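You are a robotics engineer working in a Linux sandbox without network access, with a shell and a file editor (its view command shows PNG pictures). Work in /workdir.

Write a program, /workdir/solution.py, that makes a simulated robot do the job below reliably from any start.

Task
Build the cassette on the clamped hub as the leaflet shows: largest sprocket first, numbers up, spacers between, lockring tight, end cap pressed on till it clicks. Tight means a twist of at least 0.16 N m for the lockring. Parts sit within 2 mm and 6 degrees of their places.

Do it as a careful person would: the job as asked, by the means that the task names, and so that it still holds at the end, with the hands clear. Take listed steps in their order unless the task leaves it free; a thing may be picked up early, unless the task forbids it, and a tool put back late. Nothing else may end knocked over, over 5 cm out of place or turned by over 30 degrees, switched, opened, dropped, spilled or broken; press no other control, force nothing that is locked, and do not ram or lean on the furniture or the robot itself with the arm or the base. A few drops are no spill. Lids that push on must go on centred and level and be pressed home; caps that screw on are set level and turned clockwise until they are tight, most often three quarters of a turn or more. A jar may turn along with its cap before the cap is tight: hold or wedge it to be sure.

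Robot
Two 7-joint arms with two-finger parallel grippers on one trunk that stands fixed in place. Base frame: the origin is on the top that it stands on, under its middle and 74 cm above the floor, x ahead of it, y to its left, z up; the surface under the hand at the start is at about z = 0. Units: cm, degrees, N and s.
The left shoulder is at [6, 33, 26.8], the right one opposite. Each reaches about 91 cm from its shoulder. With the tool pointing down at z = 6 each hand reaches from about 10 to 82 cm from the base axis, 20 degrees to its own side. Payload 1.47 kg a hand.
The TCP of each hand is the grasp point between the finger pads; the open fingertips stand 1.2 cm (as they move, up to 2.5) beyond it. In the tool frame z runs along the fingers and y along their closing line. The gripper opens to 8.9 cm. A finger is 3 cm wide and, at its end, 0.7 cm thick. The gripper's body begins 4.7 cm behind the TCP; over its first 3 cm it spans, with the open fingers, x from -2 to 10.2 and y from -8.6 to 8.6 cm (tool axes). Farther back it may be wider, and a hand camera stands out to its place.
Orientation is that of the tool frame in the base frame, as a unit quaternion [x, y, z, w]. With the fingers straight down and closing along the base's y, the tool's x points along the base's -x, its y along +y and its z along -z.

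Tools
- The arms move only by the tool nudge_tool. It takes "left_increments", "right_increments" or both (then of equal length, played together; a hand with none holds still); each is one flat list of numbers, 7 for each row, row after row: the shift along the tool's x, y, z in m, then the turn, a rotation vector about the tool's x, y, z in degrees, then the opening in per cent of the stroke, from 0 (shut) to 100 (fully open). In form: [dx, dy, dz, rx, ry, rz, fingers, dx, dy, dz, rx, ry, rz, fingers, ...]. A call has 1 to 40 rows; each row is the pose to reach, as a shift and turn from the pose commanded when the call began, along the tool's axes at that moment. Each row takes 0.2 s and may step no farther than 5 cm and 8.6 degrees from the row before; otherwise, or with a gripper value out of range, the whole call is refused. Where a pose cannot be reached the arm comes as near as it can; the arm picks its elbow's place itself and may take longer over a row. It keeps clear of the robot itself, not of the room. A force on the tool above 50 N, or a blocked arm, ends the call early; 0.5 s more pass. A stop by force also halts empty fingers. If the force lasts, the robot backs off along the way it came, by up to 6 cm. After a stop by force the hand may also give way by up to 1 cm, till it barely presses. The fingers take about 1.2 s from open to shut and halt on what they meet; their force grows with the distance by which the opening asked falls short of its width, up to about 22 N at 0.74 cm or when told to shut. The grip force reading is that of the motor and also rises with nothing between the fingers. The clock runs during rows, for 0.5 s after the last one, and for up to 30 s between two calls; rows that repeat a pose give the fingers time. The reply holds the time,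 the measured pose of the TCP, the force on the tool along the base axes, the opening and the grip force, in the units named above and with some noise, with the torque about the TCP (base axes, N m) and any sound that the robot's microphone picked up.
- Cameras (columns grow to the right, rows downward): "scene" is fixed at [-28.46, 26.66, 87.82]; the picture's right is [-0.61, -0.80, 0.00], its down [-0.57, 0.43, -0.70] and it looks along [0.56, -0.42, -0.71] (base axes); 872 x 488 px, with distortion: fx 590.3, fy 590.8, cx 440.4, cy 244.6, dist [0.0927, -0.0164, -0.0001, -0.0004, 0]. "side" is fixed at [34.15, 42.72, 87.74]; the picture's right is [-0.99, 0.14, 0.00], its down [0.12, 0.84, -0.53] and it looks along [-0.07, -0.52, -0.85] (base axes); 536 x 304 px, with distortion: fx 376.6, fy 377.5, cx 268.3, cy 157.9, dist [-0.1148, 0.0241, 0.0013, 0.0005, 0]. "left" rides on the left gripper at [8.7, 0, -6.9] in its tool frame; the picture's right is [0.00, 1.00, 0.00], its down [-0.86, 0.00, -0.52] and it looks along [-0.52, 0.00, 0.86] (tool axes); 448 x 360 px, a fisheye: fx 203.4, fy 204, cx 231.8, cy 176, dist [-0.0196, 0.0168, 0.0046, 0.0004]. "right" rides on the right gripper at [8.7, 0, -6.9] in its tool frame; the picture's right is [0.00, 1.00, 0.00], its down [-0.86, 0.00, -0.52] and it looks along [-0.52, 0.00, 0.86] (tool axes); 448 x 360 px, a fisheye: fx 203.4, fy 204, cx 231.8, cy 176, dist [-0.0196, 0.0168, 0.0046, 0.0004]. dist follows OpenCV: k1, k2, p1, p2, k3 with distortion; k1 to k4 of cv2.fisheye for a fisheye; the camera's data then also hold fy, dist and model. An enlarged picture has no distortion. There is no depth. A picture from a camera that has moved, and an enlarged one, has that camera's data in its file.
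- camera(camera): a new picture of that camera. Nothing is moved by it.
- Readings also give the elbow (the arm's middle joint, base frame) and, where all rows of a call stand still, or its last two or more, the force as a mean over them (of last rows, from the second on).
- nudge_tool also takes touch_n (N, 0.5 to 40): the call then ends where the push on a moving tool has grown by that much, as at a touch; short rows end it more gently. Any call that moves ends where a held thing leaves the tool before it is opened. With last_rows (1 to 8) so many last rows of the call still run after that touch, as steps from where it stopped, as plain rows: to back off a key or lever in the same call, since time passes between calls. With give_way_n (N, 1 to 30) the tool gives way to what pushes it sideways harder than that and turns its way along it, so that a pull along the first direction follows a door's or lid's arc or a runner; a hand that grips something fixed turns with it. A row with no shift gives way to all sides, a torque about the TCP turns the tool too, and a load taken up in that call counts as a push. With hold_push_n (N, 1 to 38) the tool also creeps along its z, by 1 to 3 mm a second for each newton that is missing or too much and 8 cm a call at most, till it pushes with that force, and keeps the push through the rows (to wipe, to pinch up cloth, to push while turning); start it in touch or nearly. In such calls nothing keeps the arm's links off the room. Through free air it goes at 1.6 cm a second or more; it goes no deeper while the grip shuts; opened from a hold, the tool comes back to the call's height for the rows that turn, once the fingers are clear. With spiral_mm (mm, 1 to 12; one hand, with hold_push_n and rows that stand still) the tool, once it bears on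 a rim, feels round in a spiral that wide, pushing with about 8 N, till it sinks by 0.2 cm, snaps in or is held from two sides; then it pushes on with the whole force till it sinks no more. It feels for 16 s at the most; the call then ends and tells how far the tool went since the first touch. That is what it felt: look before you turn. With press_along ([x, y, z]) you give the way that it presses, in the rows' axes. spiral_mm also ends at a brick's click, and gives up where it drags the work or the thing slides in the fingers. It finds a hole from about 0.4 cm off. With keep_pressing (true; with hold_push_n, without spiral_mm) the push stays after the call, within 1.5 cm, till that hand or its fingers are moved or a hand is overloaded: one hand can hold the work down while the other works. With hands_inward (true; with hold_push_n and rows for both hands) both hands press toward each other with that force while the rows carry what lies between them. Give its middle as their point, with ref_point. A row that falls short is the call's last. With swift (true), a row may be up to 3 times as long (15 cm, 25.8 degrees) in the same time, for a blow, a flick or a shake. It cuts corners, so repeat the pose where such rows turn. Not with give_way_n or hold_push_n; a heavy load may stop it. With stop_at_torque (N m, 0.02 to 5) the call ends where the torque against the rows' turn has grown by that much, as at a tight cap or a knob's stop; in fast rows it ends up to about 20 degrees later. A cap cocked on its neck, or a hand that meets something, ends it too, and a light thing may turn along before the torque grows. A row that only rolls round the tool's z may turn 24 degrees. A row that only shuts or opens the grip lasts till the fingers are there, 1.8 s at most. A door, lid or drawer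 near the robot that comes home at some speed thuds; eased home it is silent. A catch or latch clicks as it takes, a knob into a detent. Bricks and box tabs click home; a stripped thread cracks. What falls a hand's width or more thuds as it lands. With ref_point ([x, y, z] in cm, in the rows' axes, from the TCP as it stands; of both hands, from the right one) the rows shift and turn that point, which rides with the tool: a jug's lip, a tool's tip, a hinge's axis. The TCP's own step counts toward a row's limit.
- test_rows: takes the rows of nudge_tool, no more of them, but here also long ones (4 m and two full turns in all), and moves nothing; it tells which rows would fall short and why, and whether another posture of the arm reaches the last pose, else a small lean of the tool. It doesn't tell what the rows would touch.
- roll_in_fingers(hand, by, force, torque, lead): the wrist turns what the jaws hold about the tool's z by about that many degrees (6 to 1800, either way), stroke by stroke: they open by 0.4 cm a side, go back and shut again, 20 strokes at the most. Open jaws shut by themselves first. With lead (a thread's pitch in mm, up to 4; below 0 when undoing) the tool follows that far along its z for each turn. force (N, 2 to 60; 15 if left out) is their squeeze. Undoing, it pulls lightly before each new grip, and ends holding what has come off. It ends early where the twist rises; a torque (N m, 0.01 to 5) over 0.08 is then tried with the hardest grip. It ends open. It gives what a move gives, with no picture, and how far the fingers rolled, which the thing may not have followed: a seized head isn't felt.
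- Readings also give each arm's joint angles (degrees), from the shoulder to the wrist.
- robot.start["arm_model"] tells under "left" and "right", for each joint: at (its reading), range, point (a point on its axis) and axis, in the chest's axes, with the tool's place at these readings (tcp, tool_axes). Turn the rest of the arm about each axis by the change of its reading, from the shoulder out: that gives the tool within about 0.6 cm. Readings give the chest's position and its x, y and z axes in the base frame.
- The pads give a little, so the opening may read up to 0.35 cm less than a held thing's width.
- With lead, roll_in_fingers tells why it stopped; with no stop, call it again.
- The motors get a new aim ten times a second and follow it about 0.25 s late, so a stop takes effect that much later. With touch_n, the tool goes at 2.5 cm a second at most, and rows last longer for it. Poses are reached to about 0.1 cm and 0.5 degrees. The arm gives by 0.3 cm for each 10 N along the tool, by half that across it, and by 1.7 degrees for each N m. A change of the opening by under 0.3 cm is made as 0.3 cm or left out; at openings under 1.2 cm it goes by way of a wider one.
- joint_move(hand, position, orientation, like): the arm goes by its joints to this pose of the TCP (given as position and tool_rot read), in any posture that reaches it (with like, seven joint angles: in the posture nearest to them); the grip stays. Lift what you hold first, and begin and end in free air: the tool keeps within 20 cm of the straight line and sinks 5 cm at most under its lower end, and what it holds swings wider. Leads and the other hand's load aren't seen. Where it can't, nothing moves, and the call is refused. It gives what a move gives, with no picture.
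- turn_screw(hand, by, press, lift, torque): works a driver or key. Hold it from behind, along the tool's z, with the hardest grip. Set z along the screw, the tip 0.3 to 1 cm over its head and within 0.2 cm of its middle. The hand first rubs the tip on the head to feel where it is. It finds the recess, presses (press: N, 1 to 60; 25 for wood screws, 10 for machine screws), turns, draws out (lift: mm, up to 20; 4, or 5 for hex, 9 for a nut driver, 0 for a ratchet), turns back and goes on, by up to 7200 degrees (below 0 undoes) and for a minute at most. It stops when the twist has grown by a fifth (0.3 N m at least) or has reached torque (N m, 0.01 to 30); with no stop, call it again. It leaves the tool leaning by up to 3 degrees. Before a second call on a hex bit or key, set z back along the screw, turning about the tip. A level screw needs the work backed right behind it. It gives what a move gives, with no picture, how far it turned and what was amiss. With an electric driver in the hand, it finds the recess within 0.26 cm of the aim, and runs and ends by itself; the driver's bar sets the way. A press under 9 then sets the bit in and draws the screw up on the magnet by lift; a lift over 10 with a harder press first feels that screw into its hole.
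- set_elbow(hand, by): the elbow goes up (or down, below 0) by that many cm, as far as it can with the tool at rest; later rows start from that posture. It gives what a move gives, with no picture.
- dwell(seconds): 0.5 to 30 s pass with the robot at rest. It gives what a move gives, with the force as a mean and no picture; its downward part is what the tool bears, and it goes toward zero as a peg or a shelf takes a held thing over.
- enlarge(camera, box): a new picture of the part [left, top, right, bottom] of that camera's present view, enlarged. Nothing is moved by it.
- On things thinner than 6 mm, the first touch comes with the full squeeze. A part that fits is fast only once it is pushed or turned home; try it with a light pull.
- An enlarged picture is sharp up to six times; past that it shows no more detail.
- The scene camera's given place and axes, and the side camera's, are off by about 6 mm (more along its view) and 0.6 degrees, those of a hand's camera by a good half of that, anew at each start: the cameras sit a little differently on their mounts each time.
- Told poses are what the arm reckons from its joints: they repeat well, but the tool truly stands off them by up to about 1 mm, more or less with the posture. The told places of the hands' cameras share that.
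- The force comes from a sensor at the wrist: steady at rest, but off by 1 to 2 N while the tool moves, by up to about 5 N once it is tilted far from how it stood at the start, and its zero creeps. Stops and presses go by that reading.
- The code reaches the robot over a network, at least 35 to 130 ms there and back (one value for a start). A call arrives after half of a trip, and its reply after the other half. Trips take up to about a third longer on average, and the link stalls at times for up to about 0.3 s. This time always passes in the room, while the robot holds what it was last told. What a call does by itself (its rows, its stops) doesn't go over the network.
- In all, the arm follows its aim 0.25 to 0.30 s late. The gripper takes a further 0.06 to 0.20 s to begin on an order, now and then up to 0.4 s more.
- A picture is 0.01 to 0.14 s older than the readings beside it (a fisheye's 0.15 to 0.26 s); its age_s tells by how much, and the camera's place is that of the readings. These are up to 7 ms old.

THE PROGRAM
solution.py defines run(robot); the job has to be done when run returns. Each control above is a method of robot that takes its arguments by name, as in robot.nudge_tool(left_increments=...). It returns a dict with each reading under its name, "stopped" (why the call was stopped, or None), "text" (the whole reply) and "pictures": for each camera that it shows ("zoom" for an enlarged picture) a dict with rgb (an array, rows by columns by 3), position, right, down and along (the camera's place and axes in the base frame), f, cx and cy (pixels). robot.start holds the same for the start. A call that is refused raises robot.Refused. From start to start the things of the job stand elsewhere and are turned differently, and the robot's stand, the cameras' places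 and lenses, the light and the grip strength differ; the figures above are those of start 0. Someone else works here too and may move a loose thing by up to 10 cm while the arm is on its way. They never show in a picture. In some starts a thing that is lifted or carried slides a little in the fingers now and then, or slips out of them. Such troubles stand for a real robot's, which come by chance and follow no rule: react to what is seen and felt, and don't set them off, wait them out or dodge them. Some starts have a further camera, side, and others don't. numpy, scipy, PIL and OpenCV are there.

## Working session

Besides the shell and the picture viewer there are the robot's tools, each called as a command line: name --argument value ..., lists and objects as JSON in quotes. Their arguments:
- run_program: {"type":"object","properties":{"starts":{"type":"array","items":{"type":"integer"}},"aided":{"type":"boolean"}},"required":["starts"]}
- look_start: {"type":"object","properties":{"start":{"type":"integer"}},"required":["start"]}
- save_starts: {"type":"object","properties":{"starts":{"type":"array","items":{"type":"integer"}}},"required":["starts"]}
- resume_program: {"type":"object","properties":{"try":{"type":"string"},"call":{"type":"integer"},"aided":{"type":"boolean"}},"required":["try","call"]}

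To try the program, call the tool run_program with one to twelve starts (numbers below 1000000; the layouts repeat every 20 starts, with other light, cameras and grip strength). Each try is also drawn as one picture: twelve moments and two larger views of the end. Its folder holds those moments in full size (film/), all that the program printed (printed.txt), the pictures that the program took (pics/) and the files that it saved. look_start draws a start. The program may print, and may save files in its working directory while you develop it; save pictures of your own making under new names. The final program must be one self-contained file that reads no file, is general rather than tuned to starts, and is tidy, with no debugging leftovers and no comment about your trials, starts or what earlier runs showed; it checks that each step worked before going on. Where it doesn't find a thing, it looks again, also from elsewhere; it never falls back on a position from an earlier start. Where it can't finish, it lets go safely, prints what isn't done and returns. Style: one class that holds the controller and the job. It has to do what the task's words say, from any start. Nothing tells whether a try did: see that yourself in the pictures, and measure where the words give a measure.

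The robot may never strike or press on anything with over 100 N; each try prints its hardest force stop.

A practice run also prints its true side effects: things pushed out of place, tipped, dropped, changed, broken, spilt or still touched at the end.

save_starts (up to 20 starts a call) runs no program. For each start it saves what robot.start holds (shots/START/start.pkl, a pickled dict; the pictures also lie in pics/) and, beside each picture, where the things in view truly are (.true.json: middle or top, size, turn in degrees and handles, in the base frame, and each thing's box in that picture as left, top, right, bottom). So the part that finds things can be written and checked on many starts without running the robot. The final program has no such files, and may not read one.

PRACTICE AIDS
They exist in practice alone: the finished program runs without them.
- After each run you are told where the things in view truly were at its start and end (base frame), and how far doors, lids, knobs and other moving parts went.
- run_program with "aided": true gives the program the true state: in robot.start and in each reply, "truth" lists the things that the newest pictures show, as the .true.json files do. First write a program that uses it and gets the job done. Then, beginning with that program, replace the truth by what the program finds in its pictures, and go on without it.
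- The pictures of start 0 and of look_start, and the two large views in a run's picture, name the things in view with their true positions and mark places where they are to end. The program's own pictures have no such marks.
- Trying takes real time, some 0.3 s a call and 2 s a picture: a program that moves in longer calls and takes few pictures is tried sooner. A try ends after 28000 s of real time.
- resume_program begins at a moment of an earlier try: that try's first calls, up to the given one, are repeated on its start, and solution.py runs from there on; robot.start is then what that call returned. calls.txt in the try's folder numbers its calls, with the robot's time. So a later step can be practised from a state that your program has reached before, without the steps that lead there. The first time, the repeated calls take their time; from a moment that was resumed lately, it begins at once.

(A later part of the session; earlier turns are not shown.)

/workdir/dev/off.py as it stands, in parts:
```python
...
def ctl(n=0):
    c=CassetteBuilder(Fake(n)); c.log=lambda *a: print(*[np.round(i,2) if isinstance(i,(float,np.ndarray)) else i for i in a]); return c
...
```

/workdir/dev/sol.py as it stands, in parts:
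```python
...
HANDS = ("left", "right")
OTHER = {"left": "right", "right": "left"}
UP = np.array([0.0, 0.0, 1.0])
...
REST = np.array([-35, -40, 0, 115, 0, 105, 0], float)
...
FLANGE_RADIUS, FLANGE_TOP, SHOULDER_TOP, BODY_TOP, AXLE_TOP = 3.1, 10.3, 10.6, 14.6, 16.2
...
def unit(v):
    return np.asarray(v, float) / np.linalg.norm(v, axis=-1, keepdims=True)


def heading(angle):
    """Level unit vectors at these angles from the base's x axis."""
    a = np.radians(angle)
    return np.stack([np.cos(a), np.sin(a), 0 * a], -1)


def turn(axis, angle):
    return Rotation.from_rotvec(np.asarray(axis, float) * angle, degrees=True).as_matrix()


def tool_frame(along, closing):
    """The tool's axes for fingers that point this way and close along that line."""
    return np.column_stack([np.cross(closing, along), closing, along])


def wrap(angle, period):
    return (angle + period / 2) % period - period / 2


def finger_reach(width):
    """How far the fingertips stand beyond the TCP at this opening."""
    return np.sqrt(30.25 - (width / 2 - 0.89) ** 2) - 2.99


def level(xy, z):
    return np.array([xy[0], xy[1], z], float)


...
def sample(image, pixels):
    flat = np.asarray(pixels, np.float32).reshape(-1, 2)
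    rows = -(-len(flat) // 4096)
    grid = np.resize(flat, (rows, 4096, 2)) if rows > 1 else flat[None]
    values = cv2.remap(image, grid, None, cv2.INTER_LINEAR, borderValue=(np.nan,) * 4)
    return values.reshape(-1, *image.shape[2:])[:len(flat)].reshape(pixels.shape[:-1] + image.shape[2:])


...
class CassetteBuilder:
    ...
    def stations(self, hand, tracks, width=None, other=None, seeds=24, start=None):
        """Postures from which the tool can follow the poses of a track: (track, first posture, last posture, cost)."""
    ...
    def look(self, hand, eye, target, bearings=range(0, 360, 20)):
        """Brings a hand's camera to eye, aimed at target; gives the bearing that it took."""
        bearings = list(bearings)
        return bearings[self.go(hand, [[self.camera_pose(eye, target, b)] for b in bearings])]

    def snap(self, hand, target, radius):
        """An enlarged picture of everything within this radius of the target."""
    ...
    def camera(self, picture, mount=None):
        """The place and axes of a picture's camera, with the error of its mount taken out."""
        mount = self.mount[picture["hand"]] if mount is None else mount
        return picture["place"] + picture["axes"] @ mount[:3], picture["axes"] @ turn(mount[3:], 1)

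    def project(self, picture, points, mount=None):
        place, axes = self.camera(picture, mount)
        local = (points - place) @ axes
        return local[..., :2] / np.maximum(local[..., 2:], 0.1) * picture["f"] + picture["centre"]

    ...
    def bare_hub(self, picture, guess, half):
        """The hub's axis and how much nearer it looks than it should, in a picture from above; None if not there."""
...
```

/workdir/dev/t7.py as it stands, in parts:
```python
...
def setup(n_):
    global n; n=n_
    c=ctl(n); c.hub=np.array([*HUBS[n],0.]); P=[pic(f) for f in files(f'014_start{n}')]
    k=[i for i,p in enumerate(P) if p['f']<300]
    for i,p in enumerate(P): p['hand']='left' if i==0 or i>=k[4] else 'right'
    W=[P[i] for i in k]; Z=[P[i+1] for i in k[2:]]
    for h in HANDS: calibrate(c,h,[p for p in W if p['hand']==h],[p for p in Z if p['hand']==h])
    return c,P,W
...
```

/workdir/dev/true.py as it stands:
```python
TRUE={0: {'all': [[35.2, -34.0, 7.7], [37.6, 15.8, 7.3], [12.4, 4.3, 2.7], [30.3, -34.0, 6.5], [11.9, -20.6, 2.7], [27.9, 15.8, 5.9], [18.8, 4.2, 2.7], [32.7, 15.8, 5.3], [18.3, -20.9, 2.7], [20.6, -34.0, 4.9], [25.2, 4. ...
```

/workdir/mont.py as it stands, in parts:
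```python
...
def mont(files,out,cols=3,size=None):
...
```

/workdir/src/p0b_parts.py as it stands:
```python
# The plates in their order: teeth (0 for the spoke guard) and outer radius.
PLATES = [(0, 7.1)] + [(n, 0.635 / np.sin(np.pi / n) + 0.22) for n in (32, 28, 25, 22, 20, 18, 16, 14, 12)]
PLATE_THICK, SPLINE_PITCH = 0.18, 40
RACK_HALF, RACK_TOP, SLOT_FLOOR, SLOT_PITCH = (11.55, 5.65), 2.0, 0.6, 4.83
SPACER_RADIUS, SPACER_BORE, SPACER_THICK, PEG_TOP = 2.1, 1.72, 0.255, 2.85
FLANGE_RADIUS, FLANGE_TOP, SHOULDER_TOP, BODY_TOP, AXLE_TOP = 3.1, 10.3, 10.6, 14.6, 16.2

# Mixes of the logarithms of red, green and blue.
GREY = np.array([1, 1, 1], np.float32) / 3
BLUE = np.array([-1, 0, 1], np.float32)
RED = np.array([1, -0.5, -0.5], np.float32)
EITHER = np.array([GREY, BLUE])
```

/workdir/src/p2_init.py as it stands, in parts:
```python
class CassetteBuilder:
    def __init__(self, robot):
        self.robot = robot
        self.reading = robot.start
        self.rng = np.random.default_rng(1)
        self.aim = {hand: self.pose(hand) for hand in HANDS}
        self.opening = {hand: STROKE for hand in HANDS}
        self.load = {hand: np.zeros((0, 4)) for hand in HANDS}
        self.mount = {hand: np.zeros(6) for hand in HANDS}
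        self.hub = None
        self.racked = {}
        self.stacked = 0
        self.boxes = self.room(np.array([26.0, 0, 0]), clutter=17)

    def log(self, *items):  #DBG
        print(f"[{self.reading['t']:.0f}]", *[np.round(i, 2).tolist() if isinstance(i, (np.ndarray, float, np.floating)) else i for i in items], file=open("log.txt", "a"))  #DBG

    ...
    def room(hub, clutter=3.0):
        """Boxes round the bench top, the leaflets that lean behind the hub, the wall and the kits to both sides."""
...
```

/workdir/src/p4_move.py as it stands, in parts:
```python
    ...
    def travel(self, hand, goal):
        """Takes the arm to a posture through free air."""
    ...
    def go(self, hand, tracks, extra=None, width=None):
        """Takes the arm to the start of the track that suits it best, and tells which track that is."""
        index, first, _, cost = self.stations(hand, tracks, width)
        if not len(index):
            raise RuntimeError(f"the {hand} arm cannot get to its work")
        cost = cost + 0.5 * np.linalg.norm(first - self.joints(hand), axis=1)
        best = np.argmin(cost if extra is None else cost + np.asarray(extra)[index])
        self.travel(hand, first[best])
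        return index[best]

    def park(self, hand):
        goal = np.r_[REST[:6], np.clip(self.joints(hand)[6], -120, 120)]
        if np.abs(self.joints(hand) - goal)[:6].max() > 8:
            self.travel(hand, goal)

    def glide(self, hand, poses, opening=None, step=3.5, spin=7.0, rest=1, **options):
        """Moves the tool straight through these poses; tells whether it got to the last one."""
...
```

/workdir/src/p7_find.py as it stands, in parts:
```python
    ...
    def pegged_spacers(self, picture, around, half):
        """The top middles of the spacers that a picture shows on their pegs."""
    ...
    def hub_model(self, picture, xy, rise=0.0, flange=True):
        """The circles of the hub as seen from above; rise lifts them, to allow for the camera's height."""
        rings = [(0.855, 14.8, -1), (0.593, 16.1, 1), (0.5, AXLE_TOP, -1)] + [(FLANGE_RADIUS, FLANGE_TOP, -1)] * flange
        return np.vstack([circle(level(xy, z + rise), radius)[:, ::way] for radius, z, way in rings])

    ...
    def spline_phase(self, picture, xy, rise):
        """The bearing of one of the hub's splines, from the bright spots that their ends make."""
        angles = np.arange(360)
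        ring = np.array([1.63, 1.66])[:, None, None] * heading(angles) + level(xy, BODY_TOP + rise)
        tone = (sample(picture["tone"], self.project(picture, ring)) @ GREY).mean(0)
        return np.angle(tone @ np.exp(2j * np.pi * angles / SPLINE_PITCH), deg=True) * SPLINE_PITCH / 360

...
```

```bash
cd /workdir; cat dev/x1.py; echo ------; cat dev/off.py; echo ------; cat dev/t7.py; echo -----; cat last.sh; ls runs/014_start0 runs/014_start0/pics | head -80
```

```text
HUBS={0:(26,-9),1:(31,11),2:(26,1),3:(26,-4),4:(36,16),5:(31,-9),6:(36,16),7:(36,16),8:(26,1),9:(31,11),10:(36,6),11:(36,6),12:(36,-4),13:(26,-4),14:(36,16),15:(31,11),16:(36,-14),17:(31,1),18:(36,16),19:(31,-4)}
def layout(robot):
    T=[t for t in robot.start['truth'] if 'spacer' in t['name'] or 'tooth' in t['name']]
    return min(TRUE,key=lambda s:sum(min(np.linalg.norm(np.array(t['centre'])-c) for c in TRUE[s]['all']) for t in T))
def run(robot):
    c=CassetteBuilder(robot); s=layout(robot); print('layout',s)
    for h,y in (('left',12),('right',-12)):
        c.park(OTHER[h]); eye=np.array([27,y,47.]); print(c.look(h,eye,level(eye,0))); c.shift(h,np.zeros(3)); c.snap(h,level(eye,0),60)
    c.hub=np.array([*HUBS[s],0.]); c.boxes=c.room(c.hub)
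    c.racked={k:(np.array(m),np.array(n)) for k,(m,n) in TRUE[s]['plates'].items()}
    for h in ('right','left'):
        c.park(OTHER[h]); b=c.look(h,level(c.hub,34),c.hub); c.shift(h,np.zeros(3)); c.snap(h,c.hub,30); c.snap(h,level(c.hub,12),4.5)
        b2=c.look(h,level(c.hub,34),c.hub,range(b+120,b+241,20)); c.shift(h,np.zeros(3)); c.snap(h,c.hub,30); c.snap(h,level(c.hub,12),4.5); print('bearings',b,b2)
        ks=[1,4,3,6,8] if h=='left' else [0,2,7,5,9]
        mid=np.mean([c.racked[k][0] for k in ks],0); n=c.racked[ks[0]][1]
        try:
            print(c.look(h,level(mid+n*14,38),mid)); c.shift(h,np.zeros(3)); c.snap(h,mid,15)
        except RuntimeError as e: print(e)
        for k in (ks[0],ks[-1]):
            m,n=c.racked[k]; r=PLATES[k][1]; T=[]
            for g in (1,-1):
                R=tool_frame(-UP,g*n); p=level(m,max(m[2]+r+9,19)); T.append([(p,R),(p+n*(7 if k<2 else -7),R),(p,R),(m+UP*(r+1),R)])
            try:
                c.grip(h,2); i=c.go(h,T); c.shift(h,np.zeros(3)); c.snap(h,m,r+2.5); c.glide(h,[T[i][1]]); c.snap(h,m,r+2.5); c.shift(h,UP*6,opening=STROKE)
            except RuntimeError as e: print(k,e)
------
import sys,glob,json,pickle,time,os; sys.path.insert(0,'/workdir/dev'); sys.path.insert(0,'/workdir'); os.chdir('/workdir')
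os.system('cat src/p*.py > dev/sol.py')
from sol import *
from true import TRUE
from mont import mont
np.set_printoptions(precision=2,suppress=True,linewidth=200)
class Fake:
    class Refused(Exception): pass
    def __init__(s,n): s.start=pickle.load(open(f'shots/{n%20}/start.pkl','rb'))
def ctl(n=0):
    c=CassetteBuilder(Fake(n)); c.log=lambda *a: print(*[np.round(i,2) if isinstance(i,(float,np.ndarray)) else i for i in a]); return c
def pic(f,hand='left'):
    j=json.load(open(f[:-4]+'.json')); j['rgb']=cv2.imread(f)[:,:,::-1].copy(); p=CassetteBuilder.develop(hand,j); p['rgb']=j['rgb']; p['file']=f; return p
def files(d): return sorted(glob.glob(f'runs/{d}/pics/*_zoom.png'))
def draw(c,p,shapes,k=2,col=(0,255,0)):
    im=cv2.resize(p['rgb'][:,:,::-1],None,fx=k,fy=k,interpolation=cv2.INTER_CUBIC)
    for s in shapes:
        for a,b in (c.project(p,s)+.5)*k-.5:
            if np.isfinite([a,b]).all() and np.abs([a,b]).max()<1e4:
                a,b=a*.75+b*.25,a*.25+b*.75; cv2.line(im,tuple(int(v*16) for v in a),tuple(int(v*16) for v in b),col,1,cv2.LINE_AA,4)
    return im
------
from off import *
ims=[]
def calibrate(c,h,W,Z):
    rings=[];obs=[];hub=[]
    for p in W:
        for r in c.pegged_spacers(p,c.hub,25):
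            d=[np.linalg.norm(r-x) for x in rings]
            if not d or min(d)>2.5: rings.append(r); d.append(0)
            obs.append((p,int(np.argmin(d)),c.project(p,r)))
    for p in Z:
        v=c.bare_hub(p,c.hub,1.5); hub.append((p,c.project(p,c.hub_model(p,v,v[2])[::12,0]))); print('   ',v,c.spline_phase(p,v,v[2]),end='')
    def res(v):
        X=np.c_[v[8:].reshape(-1,2),[PEG_TOP]*len(rings)]
        e=[(c.project(p,X[k],v[:6])-u)/p['f']*35/0.1 for p,k,u in obs]; e2=[(c.project(p,c.hub_model(p,v[6:8])[::12,0],v[:6])-u)/p['f']*22/0.03 for p,u in hub]
        return np.r_[np.ravel(e),np.ravel(e2),v[:3]/.5,v[3:6]/.4]
    r=least_squares(res,np.r_[np.zeros(6),c.hub[:2],np.array(rings)[:,:2].ravel()]); X=r.x[8:].reshape(-1,2); c.mount[h]=r.x[:6]
    T=np.array(TRUE[n]['sp']);E=np.array([x-T[np.linalg.norm(T[:,:2]-x,axis=1).argmin(),:2] for x in X]); E=E[np.linalg.norm(E,axis=1)<1.5]
    print('\n',n,h,r.x[:6],'hub',r.x[6:8],'err',E.mean(0),E.std(0))
HUBS={0:(26,-9),3:(26,-4),4:(36,16),16:(36,-14)}
def setup(n_):
    global n; n=n_
    c=ctl(n); c.hub=np.array([*HUBS[n],0.]); P=[pic(f) for f in files(f'014_start{n}')]
    k=[i for i,p in enumerate(P) if p['f']<300]
    for i,p in enumerate(P): p['hand']='left' if i==0 or i>=k[4] else 'right'
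    W=[P[i] for i in k]; Z=[P[i+1] for i in k[2:]]
    for h in HANDS: calibrate(c,h,[p for p in W if p['hand']==h],[p for p in Z if p['hand']==h])
    return c,P,W
if __name__=='__main__':
  for n in (0,3,4,16):
    c,P,W=setup(n)
    t=time.time(); G=c.rack_guesses(W); print(np.array(G),time.time()-t)
    R=[p for p in P if 450<p['f']<600 and p['place'][2]>36.5]
    for p,ks in zip(R,([0,2,7,5,9],[1,4,3,6,8])):
        pl=TRUE[n]['plates']; mid=np.mean([pl[k][0] for k in ks],0); g=min(G,key=lambda g:np.linalg.norm(g[:2]-mid[:2]))
        v,sh=c.fit(p,lambda v:rack_shape(*v),g,BLUE,8,.03); print(' rack',v,round(sh,2),'true',mid[:2],np.degrees(np.arctan2(-pl[ks[0]][1][1],-pl[ks[0]][1][0])).round())
        S=np.zeros((5,10));sp=grid(.15,.075).reshape(-1,3);shp=[]
        for j in range(5):
            foot=level(v,0)+heading(v[2])*SLOT_PITCH*(2-j)
            for k in range(10):
                m,ok=c.racked_model(p,k,foot,v[2]+180); S[j,k]=c.support(p,m[ok]+sp[:,None,None],EITHER).max()
            k=ks[j]; m,ok=c.racked_model(p,k,foot,v[2]+180); w,sh=c.fit(p,lambda w:m[ok]+level(w,0),[0,0],EITHER,2.5); shp.append(m[ok]+level(w,0))
            print('   ',k,S[j],'OK' if S[j].argmax()==k else 'BAD',round(sh,2),foot[:2]+w-pl[k][0][:2])
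        if n==3: ims.append(draw(c,p,shp,2))
  mont(ims,'v/a.png',2)
-----
#!/bin/bash
# montage of the zoom pictures of the newest run
d=${1:-$(ls -d runs/* | tail -1)}
python3 mont.py v/a.png ${2:-3} ${3:-800} $(ls $d/pics/*.png | grep -v '/000_')
runs/014_start0:
calls.txt
film
film.png
pics
printed.txt
solution.py

runs/014_start0/pics:
000_left.json
000_left.png
000_right.json
000_right.png
000_scene.json
000_scene.png
000_side.json
000_side.png
004_zoom.json
004_zoom.png
009_zoom.json
009_zoom.png
013_zoom.json
013_zoom.png
014_zoom.json
014_zoom.png
019_zoom.json
019_zoom.png
020_zoom.json
020_zoom.png
025_zoom.json
025_zoom.png
030_zoom.json
030_zoom.png
032_zoom.json
032_zoom.png
039_zoom.json
039_zoom.png
040_zoom.json
040_zoom.png
044_zoom.json
044_zoom.png
045_zoom.json
045_zoom.png
050_zoom.json
050_zoom.png
055_zoom.json
055_zoom.png
057_zoom.json
057_zoom.png
065_zoom.json
065_zoom.png
068_zoom.json
068_zoom.png
```

View /workdir/start0/pics/000_scene.png

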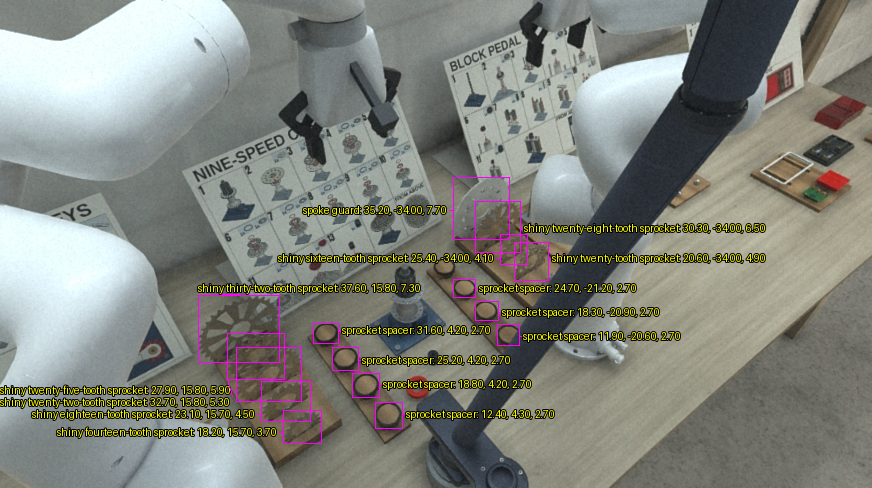

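```bash
cd /workdir; cat mont.py; python3 mont.py v/a.png 3 600 runs/014_start0/pics/{004,013,014,025,030,032}_zoom.png; cat dev/e3.py | head -60; cat runs/014_start0/calls.txt | head -40
```

```text
import sys,cv2,numpy as np
def mont(files,out,cols=3,size=None):
    ims=[cv2.imread(f) if isinstance(f,str) else f for f in files]
    if size: ims=[cv2.resize(i,None,fx=size/max(i.shape[:2]),fy=size/max(i.shape[:2]),interpolation=cv2.INTER_CUBIC) for i in ims]
    h=max(i.shape[0] for i in ims);w=max(i.shape[1] for i in ims)
    rows=(len(ims)+cols-1)//cols
    M=np.zeros((rows*h,cols*w,3),np.uint8)
    for k,i in enumerate(ims):
        M[k//cols*h:k//cols*h+i.shape[0],k%cols*w:k%cols*w+i.shape[1]]=i
    cv2.imwrite(out,M)
if __name__=='__main__':
    mont(sys.argv[4:],sys.argv[1],int(sys.argv[2]),int(sys.argv[3]) or None)
def run(robot):
    c=Ex(robot); c.setup(2); h='left'
    p,R=c.pose(h); L=7.15
    C=p+R[:,2]*L
    Q=Rot.from_euler('z',20,degrees=True).as_matrix()
    C2=C+[-.145,-.066,0]; R2=Q@R
    zz=R2[:,2].copy(); zz[2]=0; R2=frame(zz,np.cross(UP,unit(zz)))
    c.move(h,C2-R2[:,2]*L,R2,turn=4,hold=2); c.zoom('right',37); c.truth()
    p,R=c.pose(h)
    for z in (14.6,14.2,13.6):
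        c.move(h,np.r_[p[:2],z],R2,step=.3,touch_n=3); c.zoom('right',37); c.truth()
        if c.last['stopped']: return
    c.move(h,np.r_[p[:2],11.0],R2,step=.4,touch_n=3); c.zoom('right',37); c.truth()
    print(c.last['text'])
1 1.2 s joint_move
2 2.7 s joint_move
3 3.7 s nudge_tool
4 3.8 s enlarge
5 6.2 s joint_move
6 8.4 s joint_move
7 9.4 s nudge_tool
8 9.6 s enlarge
9 10.9 s joint_move
10 11.9 s nudge_tool
11 12.0 s enlarge
12 12.1 s enlarge
13 14.4 s joint_move
14 16.7 s joint_move
15 17.7 s nudge_tool
16 17.8 s enlarge
17 17.9 s enlarge
18 20.5 s joint_move
19 22.8 s joint_move
20 23.8 s nudge_tool
21 23.9 s enlarge
22 25.7 s nudge_tool
23 27.8 s joint_move
24 28.8 s nudge_tool
25 28.9 s enlarge
26 30.3 s nudge_tool
27 30.4 s enlarge
28 31.6 s nudge_tool
29 33.4 s nudge_tool
30 35.1 s joint_move
31 37.7 s joint_move
32 39.5 s nudge_tool
33 39.6 s enlarge
34 39.7 s enlarge
35 43.6 s joint_move
36 44.6 s nudge_tool
37 44.7 s enlarge
38 44.8 s enlarge
39 46.6 s joint_move
40 47.7 s joint_move
```

View /workdir/v/a.png

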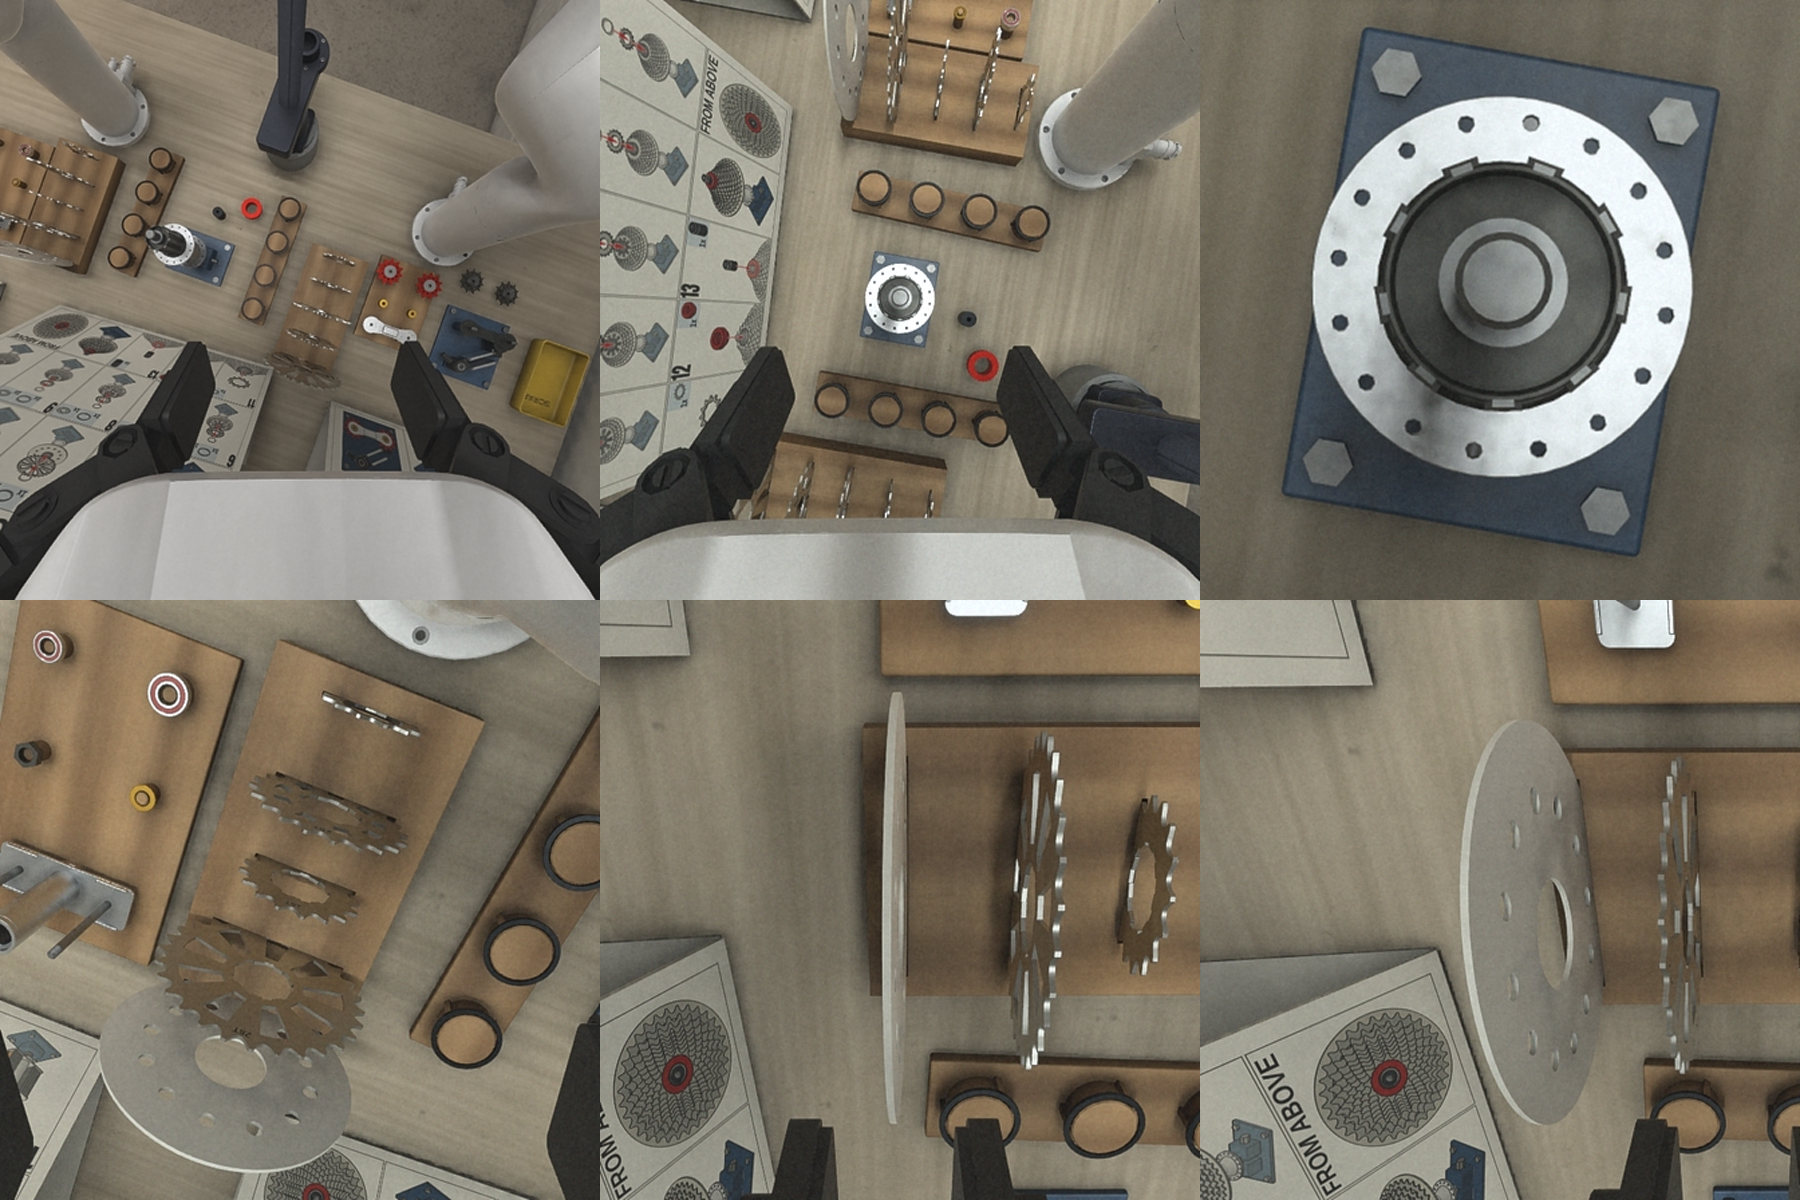

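```bash
cd /workdir; cat > dev/t8.py <<'E'
from off import *
import t7
ims=[]
for n in (0,3,4,16):
    c,P,W=t7.setup(n)
    k=[i for i,p in enumerate(P) if p['f']<300]
    for i in k[2:]:
        p=P[i+1]; v=c.bare_hub(p,c.hub,1.5)
        ang=np.arange(0,360,.25); rr=np.arange(1.95,1.35,-.005)
        ring=rr[:,None,None]*heading(ang)+level(v,BODY_TOP+v[2])
        im=sample(p['rgb'][:,:,::-1].astype(np.float32),c.project(p,ring)); ims.append(np.nan_to_num(im).astype(np.uint8))
        print(v,c.camera(p)[0])
mont(ims[::2],'v/a.png',1)
E
python3 dev/t8.py
```

```text
    [25.81 -9.05 -0.87] -19.910746936033927    [26.07 -9.02 -0.84] 19.993919252440513
 0 left [-0.06  0.12 -0.85 -0.09  0.13  0.08] hub [25.93 -8.96] err [0.17 0.04] [0.06 0.08]
    [25.99 -9.23  0.36] 11.409802909038316    [25.89 -8.63  0.31] 16.209794199439006
 0 right [ 0.1   0.26  0.32 -0.15  0.23 -0.01] hub [25.77 -8.96] err [-0.04  0.02] [0.04 0.03]
[25.77 -8.96  0.03] [25.83 -8.69 33.65]
[25.77 -8.96 -0.01] [25.8  -9.25 33.64]
[25.93 -8.96 -0.03] [26.22 -8.9  34.85]
[25.93 -8.96  0.01] [26.02 -8.85 34.81]
    [25.82 -4.17  0.41] 10.371780837685517    [25.83 -4.08  0.38] -19.708897264226326
 3 left [0.02 0.02 0.39 0.09 0.1  0.11] hub [25.8  -4.13] err [ 0.05 -0.12] [0.01 0.03]
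    [25.35 -4.1  -0.27] 0.2449417030728184    [26.22 -4.37 -0.32] 9.720416303162159
 3 right [-0.5  -0.25 -0.34 -0.26  0.    0.  ] hub [25.86 -3.98] err [ 0.14 -0.02] [0.03 0.05]
[25.86 -3.98  0.07] [26.56 -3.87 34.28]
[25.86 -3.98  0.02] [25.69 -3.61 34.28]
[25.8  -4.13 -0.01] [25.99 -4.08 33.53]
[25.8  -4.12 -0.02] [25.96 -4.13 33.61]
    [36.25 16.08 -0.29] 19.744304855806885    [35.5  16.18 -0.21] -15.686365751690982
 4 left [ 0.16 -0.36 -0.28 -0.03  0.31 -0.07] hub [35.85 15.91] err [ 0.08 -0.07] [0.03 0.04]
    [35.51 16.01  0.07] -19.418665472923298    [35.81 16.32  0.  ] -18.35258886870479
 4 right [ 0.07  0.03 -0.01 -0.32  0.42  0.31] hub [35.75 16.08] err [-0.1   0.14] [0.03 0.03]
[35.74 16.08  0.03] [36.11 16.   33.97]
[35.75 16.09 -0.04] [36.01 15.93 34.  ]
[35.85 15.91 -0.02] [35.77 15.7  34.28]
[35.85 15.91  0.07] [36.42 15.77 34.28]
    [ 36.28 -14.02  -0.2 ] 19.856506494679103    [ 35.72 -13.62  -0.2 ] -0.982841052271787
 16 left [ 0.21 -0.27 -0.21  0.03  0.23 -0.05] hub [ 35.88 -13.98] err [0.07 0.03] [0.02 0.05]
    [ 35.64 -14.09  -0.26] 19.01581533216985    [ 35.89 -14.03  -0.29] 19.875283637190122
 16 right [-0.16  0.08 -0.28 -0.01  0.11 -0.03] hub [ 35.75 -13.99] err [-0.08  0.  ] [0.04 0.04]
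[ 35.75 -13.99   0.03] [ 36.1  -13.83  34.26]
[ 35.75 -13.99  -0.01] [ 35.83 -13.88  34.25]
[ 35.89 -13.98   0.  ] [ 35.88 -14.02  34.16]
[ 35.88 -13.98  -0.  ] [ 36.26 -14.32  34.22]
```

View /workdir/v/a.png

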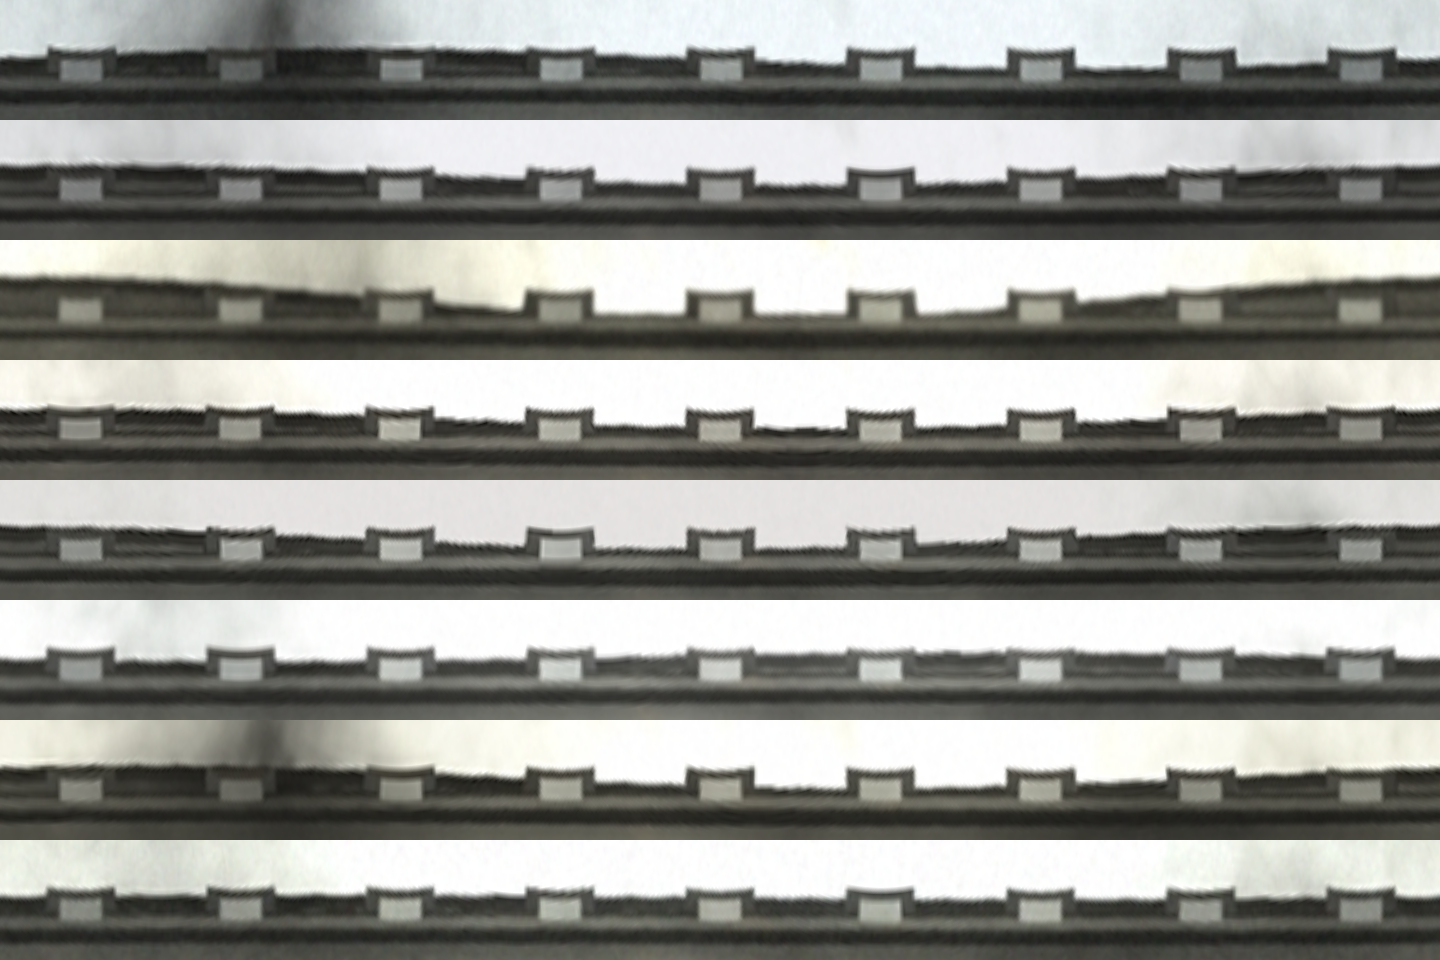

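```bash
cd /workdir; python3 - <<'E'
import re
s=open('src/p7_find.py').read()
s=s.replace("np.array([1.63, 1.66])","np.array([1.565, 1.59])")
open('src/p7_find.py','w').write(s)
s=open('src/p2_init.py').read()
s=s.replace("        self.hub = None\n","        self.hub = None\n        self.axis = {}\n        self.phase = 0.0\n")
open('src/p2_init.py','w').write(s)
s=open('src/p4_move.py').read()
s=s.replace('''        self.travel(hand, first[best])
        return index[best]''','''        self.travel(hand, first[best])
        self.glide(hand, tracks[index[best]][:1], rest=0)
        return index[best]''')
open('src/p4_move.py','w').write(s)
E
cat > src/p8_survey.py <<'E'

    # ------------------------------------------------------------------ survey

    def calibrate(self, hand, wide):
        """Finds a camera's mount error and the hub's axis, from how hub and spacers look at two bearings."""
        self.park(OTHER[hand])
        close, bearings = [], range(0, 360, 20)
        for _ in range(2):
            bearing = self.look(hand, level(self.hub, 34), self.hub, bearings)
            bearings = range(bearing + 120, bearing + 241, 20)
            wide.append(self.snap(hand, self.hub, 30))
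            picture = self.snap(hand, level(self.hub, 12), 4.5)
            seen = self.bare_hub(picture, self.hub, 1.5)
            if seen is None:
                raise RuntimeError("the hub does not show from above")
            close.append((picture, self.project(picture, self.hub_model(picture, seen, seen[2])[::12, 0])))
            self.phase = self.spline_phase(picture, seen, seen[2])
        rings, sightings = [], []
        for picture in wide:
            for ring in self.pegged_spacers(picture, self.hub, 25):
                n = next((n for n, known in enumerate(rings) if np.linalg.norm(ring - known) < 2.5), len(rings))
                rings += [ring] * (n == len(rings))
                sightings.append((picture, n, self.project(picture, ring)))

        def misses(v):
            mount, axis, places = v[:6], v[6:8], v[8:].reshape(-1, 2)
            far = [(self.project(p, level(places[n], PEG_TOP), mount) - at) * 350 / p["f"] for p, n, at in sightings]
            near = [(self.project(p, self.hub_model(p, axis)[::12, 0], mount) - at) * 730 / p["f"] for p, at in close]
            return np.r_[np.ravel(far), np.ravel(near), mount[:3] / 0.5, mount[3:] / 0.4]

        guess = np.r_[np.zeros(6), self.hub[:2], np.reshape(rings, (-1, 3))[:, :2].ravel()]
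        found = least_squares(misses, guess, loss="soft_l1").x
        self.mount[hand], self.axis[hand] = found[:6], level(found[6:8], 0)
        self.log('calib', hand, found[:8], self.phase)  #DBG
E
cat > src/p9_plate.py <<'E'

    # ------------------------------------------------------------------ plates

    @staticmethod
    def bite(k):
        """How far from a plate's middle the TCP holds it."""
        return max(PLATES[k][1] - 1.2, 2.0) + finger_reach(0) - 0.5 * (k < 3)

    def pick_track(self, k, lean, flip):
        middle, face = self.racked[k]
        along = turn(face, lean) @ -UP
        axes = tool_frame(along, flip * face)
        grasp = middle - along * self.bite(k)
        return [(grasp - along * 4 + UP * 3, axes), (grasp - along * 3, axes), (grasp, axes), (grasp + UP * 8, axes)]

    def feed_pose(self, hand, k, bearing, flip, z):
        """The pose that holds a plate over the hub, numbers up, from this side."""
        along = turn(np.cross(heading(bearing), UP), FEED_TILT) @ -heading(bearing)
        normal = unit(UP - along * along[2])
        return level(self.axis[hand], z) - along * self.bite(k), tool_frame(along, flip * normal)

    def feed_track(self, hand, k, bearing, flip):
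        low = self.feed_pose(hand, k, bearing, flip, 13.4)
        return [self.feed_pose(hand, k, bearing, flip, 20), low, (low[0] - low[1][:, 2] * 5, low[1])]

    def best_costs(self, hand, tracks, width):
        costs = np.full(len(tracks), np.inf)
        index, _, _, cost = self.stations(hand, tracks, width, REST, 16)
        np.minimum.at(costs, index, cost)
        return costs

    def choose_hold(self, k):
        """The hand, lean, flip and bearing with which the bore's notches come to lie over the splines."""
        options = []
        for hand in HANDS:
            side = 1 if hand == "left" else -1
            feeds = [(side * bearing, flip) for bearing in range(50, 101, 10) for flip in (1, -1)]
            holds = [(lean, flip, bearing) for bearing, flip in feeds for lean in
                     wrap(bearing - self.phase - SPLINE_PITCH / 2, SPLINE_PITCH) + np.array([-40, 0, 40])
                     if abs(lean) < 42]
            feed = self.best_costs(hand, [self.feed_track(hand, k, *f) for f in feeds], 1)
            pick = self.best_costs(hand, [self.pick_track(k, *h[:2]) for h in holds], 2)
            options += [(cost + feed[feeds.index((h[2], h[1]))] + 2 * abs(h[0]), hand, *h) for cost, h in zip(pick, holds)]
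        self.log('holds', k, [(round(o[0]), o[1], round(o[2]), o[3], o[4]) for o in sorted(options)[:5]])  #DBG
        return min(options)[1:]
E
sed -i 's/^PLATE_THICK, SPLINE_PITCH = 0.18, 40/PLATE_THICK, SPLINE_PITCH, FEED_TILT = 0.18, 40, 8/' src/p0b_parts.py
cat > dev/t9.py <<'E'
from off import *
HUBS={0:(26,-9),1:(31,11),2:(26,1),3:(26,-4),4:(36,16),5:(31,-9),6:(36,16),7:(36,16),8:(26,1),9:(31,11),10:(36,6),11:(36,6),12:(36,-4),13:(26,-4),14:(36,16),15:(31,11),16:(36,-14),17:(31,1),18:(36,16),19:(31,-4)}
for s in map(int,sys.argv[1:]):
    c=ctl(s); c.hub=np.array([*HUBS[s],0.]); c.boxes=c.room(c.hub); c.axis={h:c.hub for h in HANDS}; c.phase=20
    c.racked={k:(np.array(m),np.array(n)) for k,(m,n) in TRUE[s]['plates'].items()}
    print(c.feed_pose('left',1,70,1,15))
    for k in range(10):
        t=time.time(); c.choose_hold(k); c.racked.pop(k); c.stacked+=1
    print(time.time()-t)
E
python3 dev/t9.py 0 4
```

```text
(array([28.52, -2.08, 16.03]), array([[ 0.94, -0.05, -0.34],
       [-0.34, -0.13, -0.93],
       [ 0.  ,  0.99, -0.14]]))
holds 0 [(139, 'left', 10, -1, 90), (196, 'left', 40, 1, 80), (200, 'left', 40, -1, 80), (232, 'left', 10, 1, 90), (262, 'right', -10, 1, -90)]
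holds 1 [(109, 'left', 0, 1, 80), (127, 'right', 10, -1, -70), (127, 'right', 10, 1, -70), (131, 'right', -20, -1, -60), (131, 'right', 20, -1, -60)]
holds 2 [(73, 'left', 30, -1, 70), (73, 'left', 30, 1, 70), (115, 'right', -20, -1, -60), (115, 'right', 20, -1, -60), (115, 'right', -20, 1, -60)]
holds 3 [(33, 'left', -10, 1, 70), (33, 'left', -10, -1, 70), (42, 'right', 10, -1, -70), (42, 'right', 10, 1, -70), (49, 'right', 0, -1, -80)]
holds 4 [(38, 'left', 0, -1, 80), (38, 'left', 0, 1, 80), (55, 'right', 0, -1, -80), (58, 'right', 10, 1, -70), (58, 'left', -10, 1, 70)]
holds 5 [(117, 'left', 0, 1, 80), (134, 'right', 10, 1, -70), (246, 'right', 20, -1, -60), (258, 'right', 40, 1, -80), (304, 'right', -30, -1, -70)]
holds 6 [(106, 'right', 10, -1, -70), (106, 'left', -10, 1, 70), (106, 'right', 10, 1, -70), (109, 'right', 0, 1, -80), (110, 'right', 0, -1, -80)]
holds 7 [(110, 'left', 0, 1, 80), (143, 'left', 0, -1, 80), (150, 'left', 20, 1, 60), (159, 'right', 20, -1, -60), (164, 'right', 10, 1, -70)]
holds 8 [(166, 'left', -20, -1, 60), (166, 'left', -20, 1, 60), (166, 'right', -20, 1, -60), (186, 'right', -30, -1, -70), (192, 'left', -30, -1, 90)]Traceback (most recent call last):
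  File "/workdir/dev/t9.py", line 8, in <module>
    t=time.time(); c.choose_hold(k); c.racked.pop(k); c.stacked+=1
                   ~~~~~~~~~~~~~^^^
  File "/workdir/dev/sol.py", line 672, in choose_hold
    self.log('holds', k, [(round(o[0]), o[1], round(o[2]), o[3], o[4]) for o in sorted(options)[:5]])  #DBG
                           ~~~~~^^^^^^
OverflowError: cannot convert float infinity to integer
```

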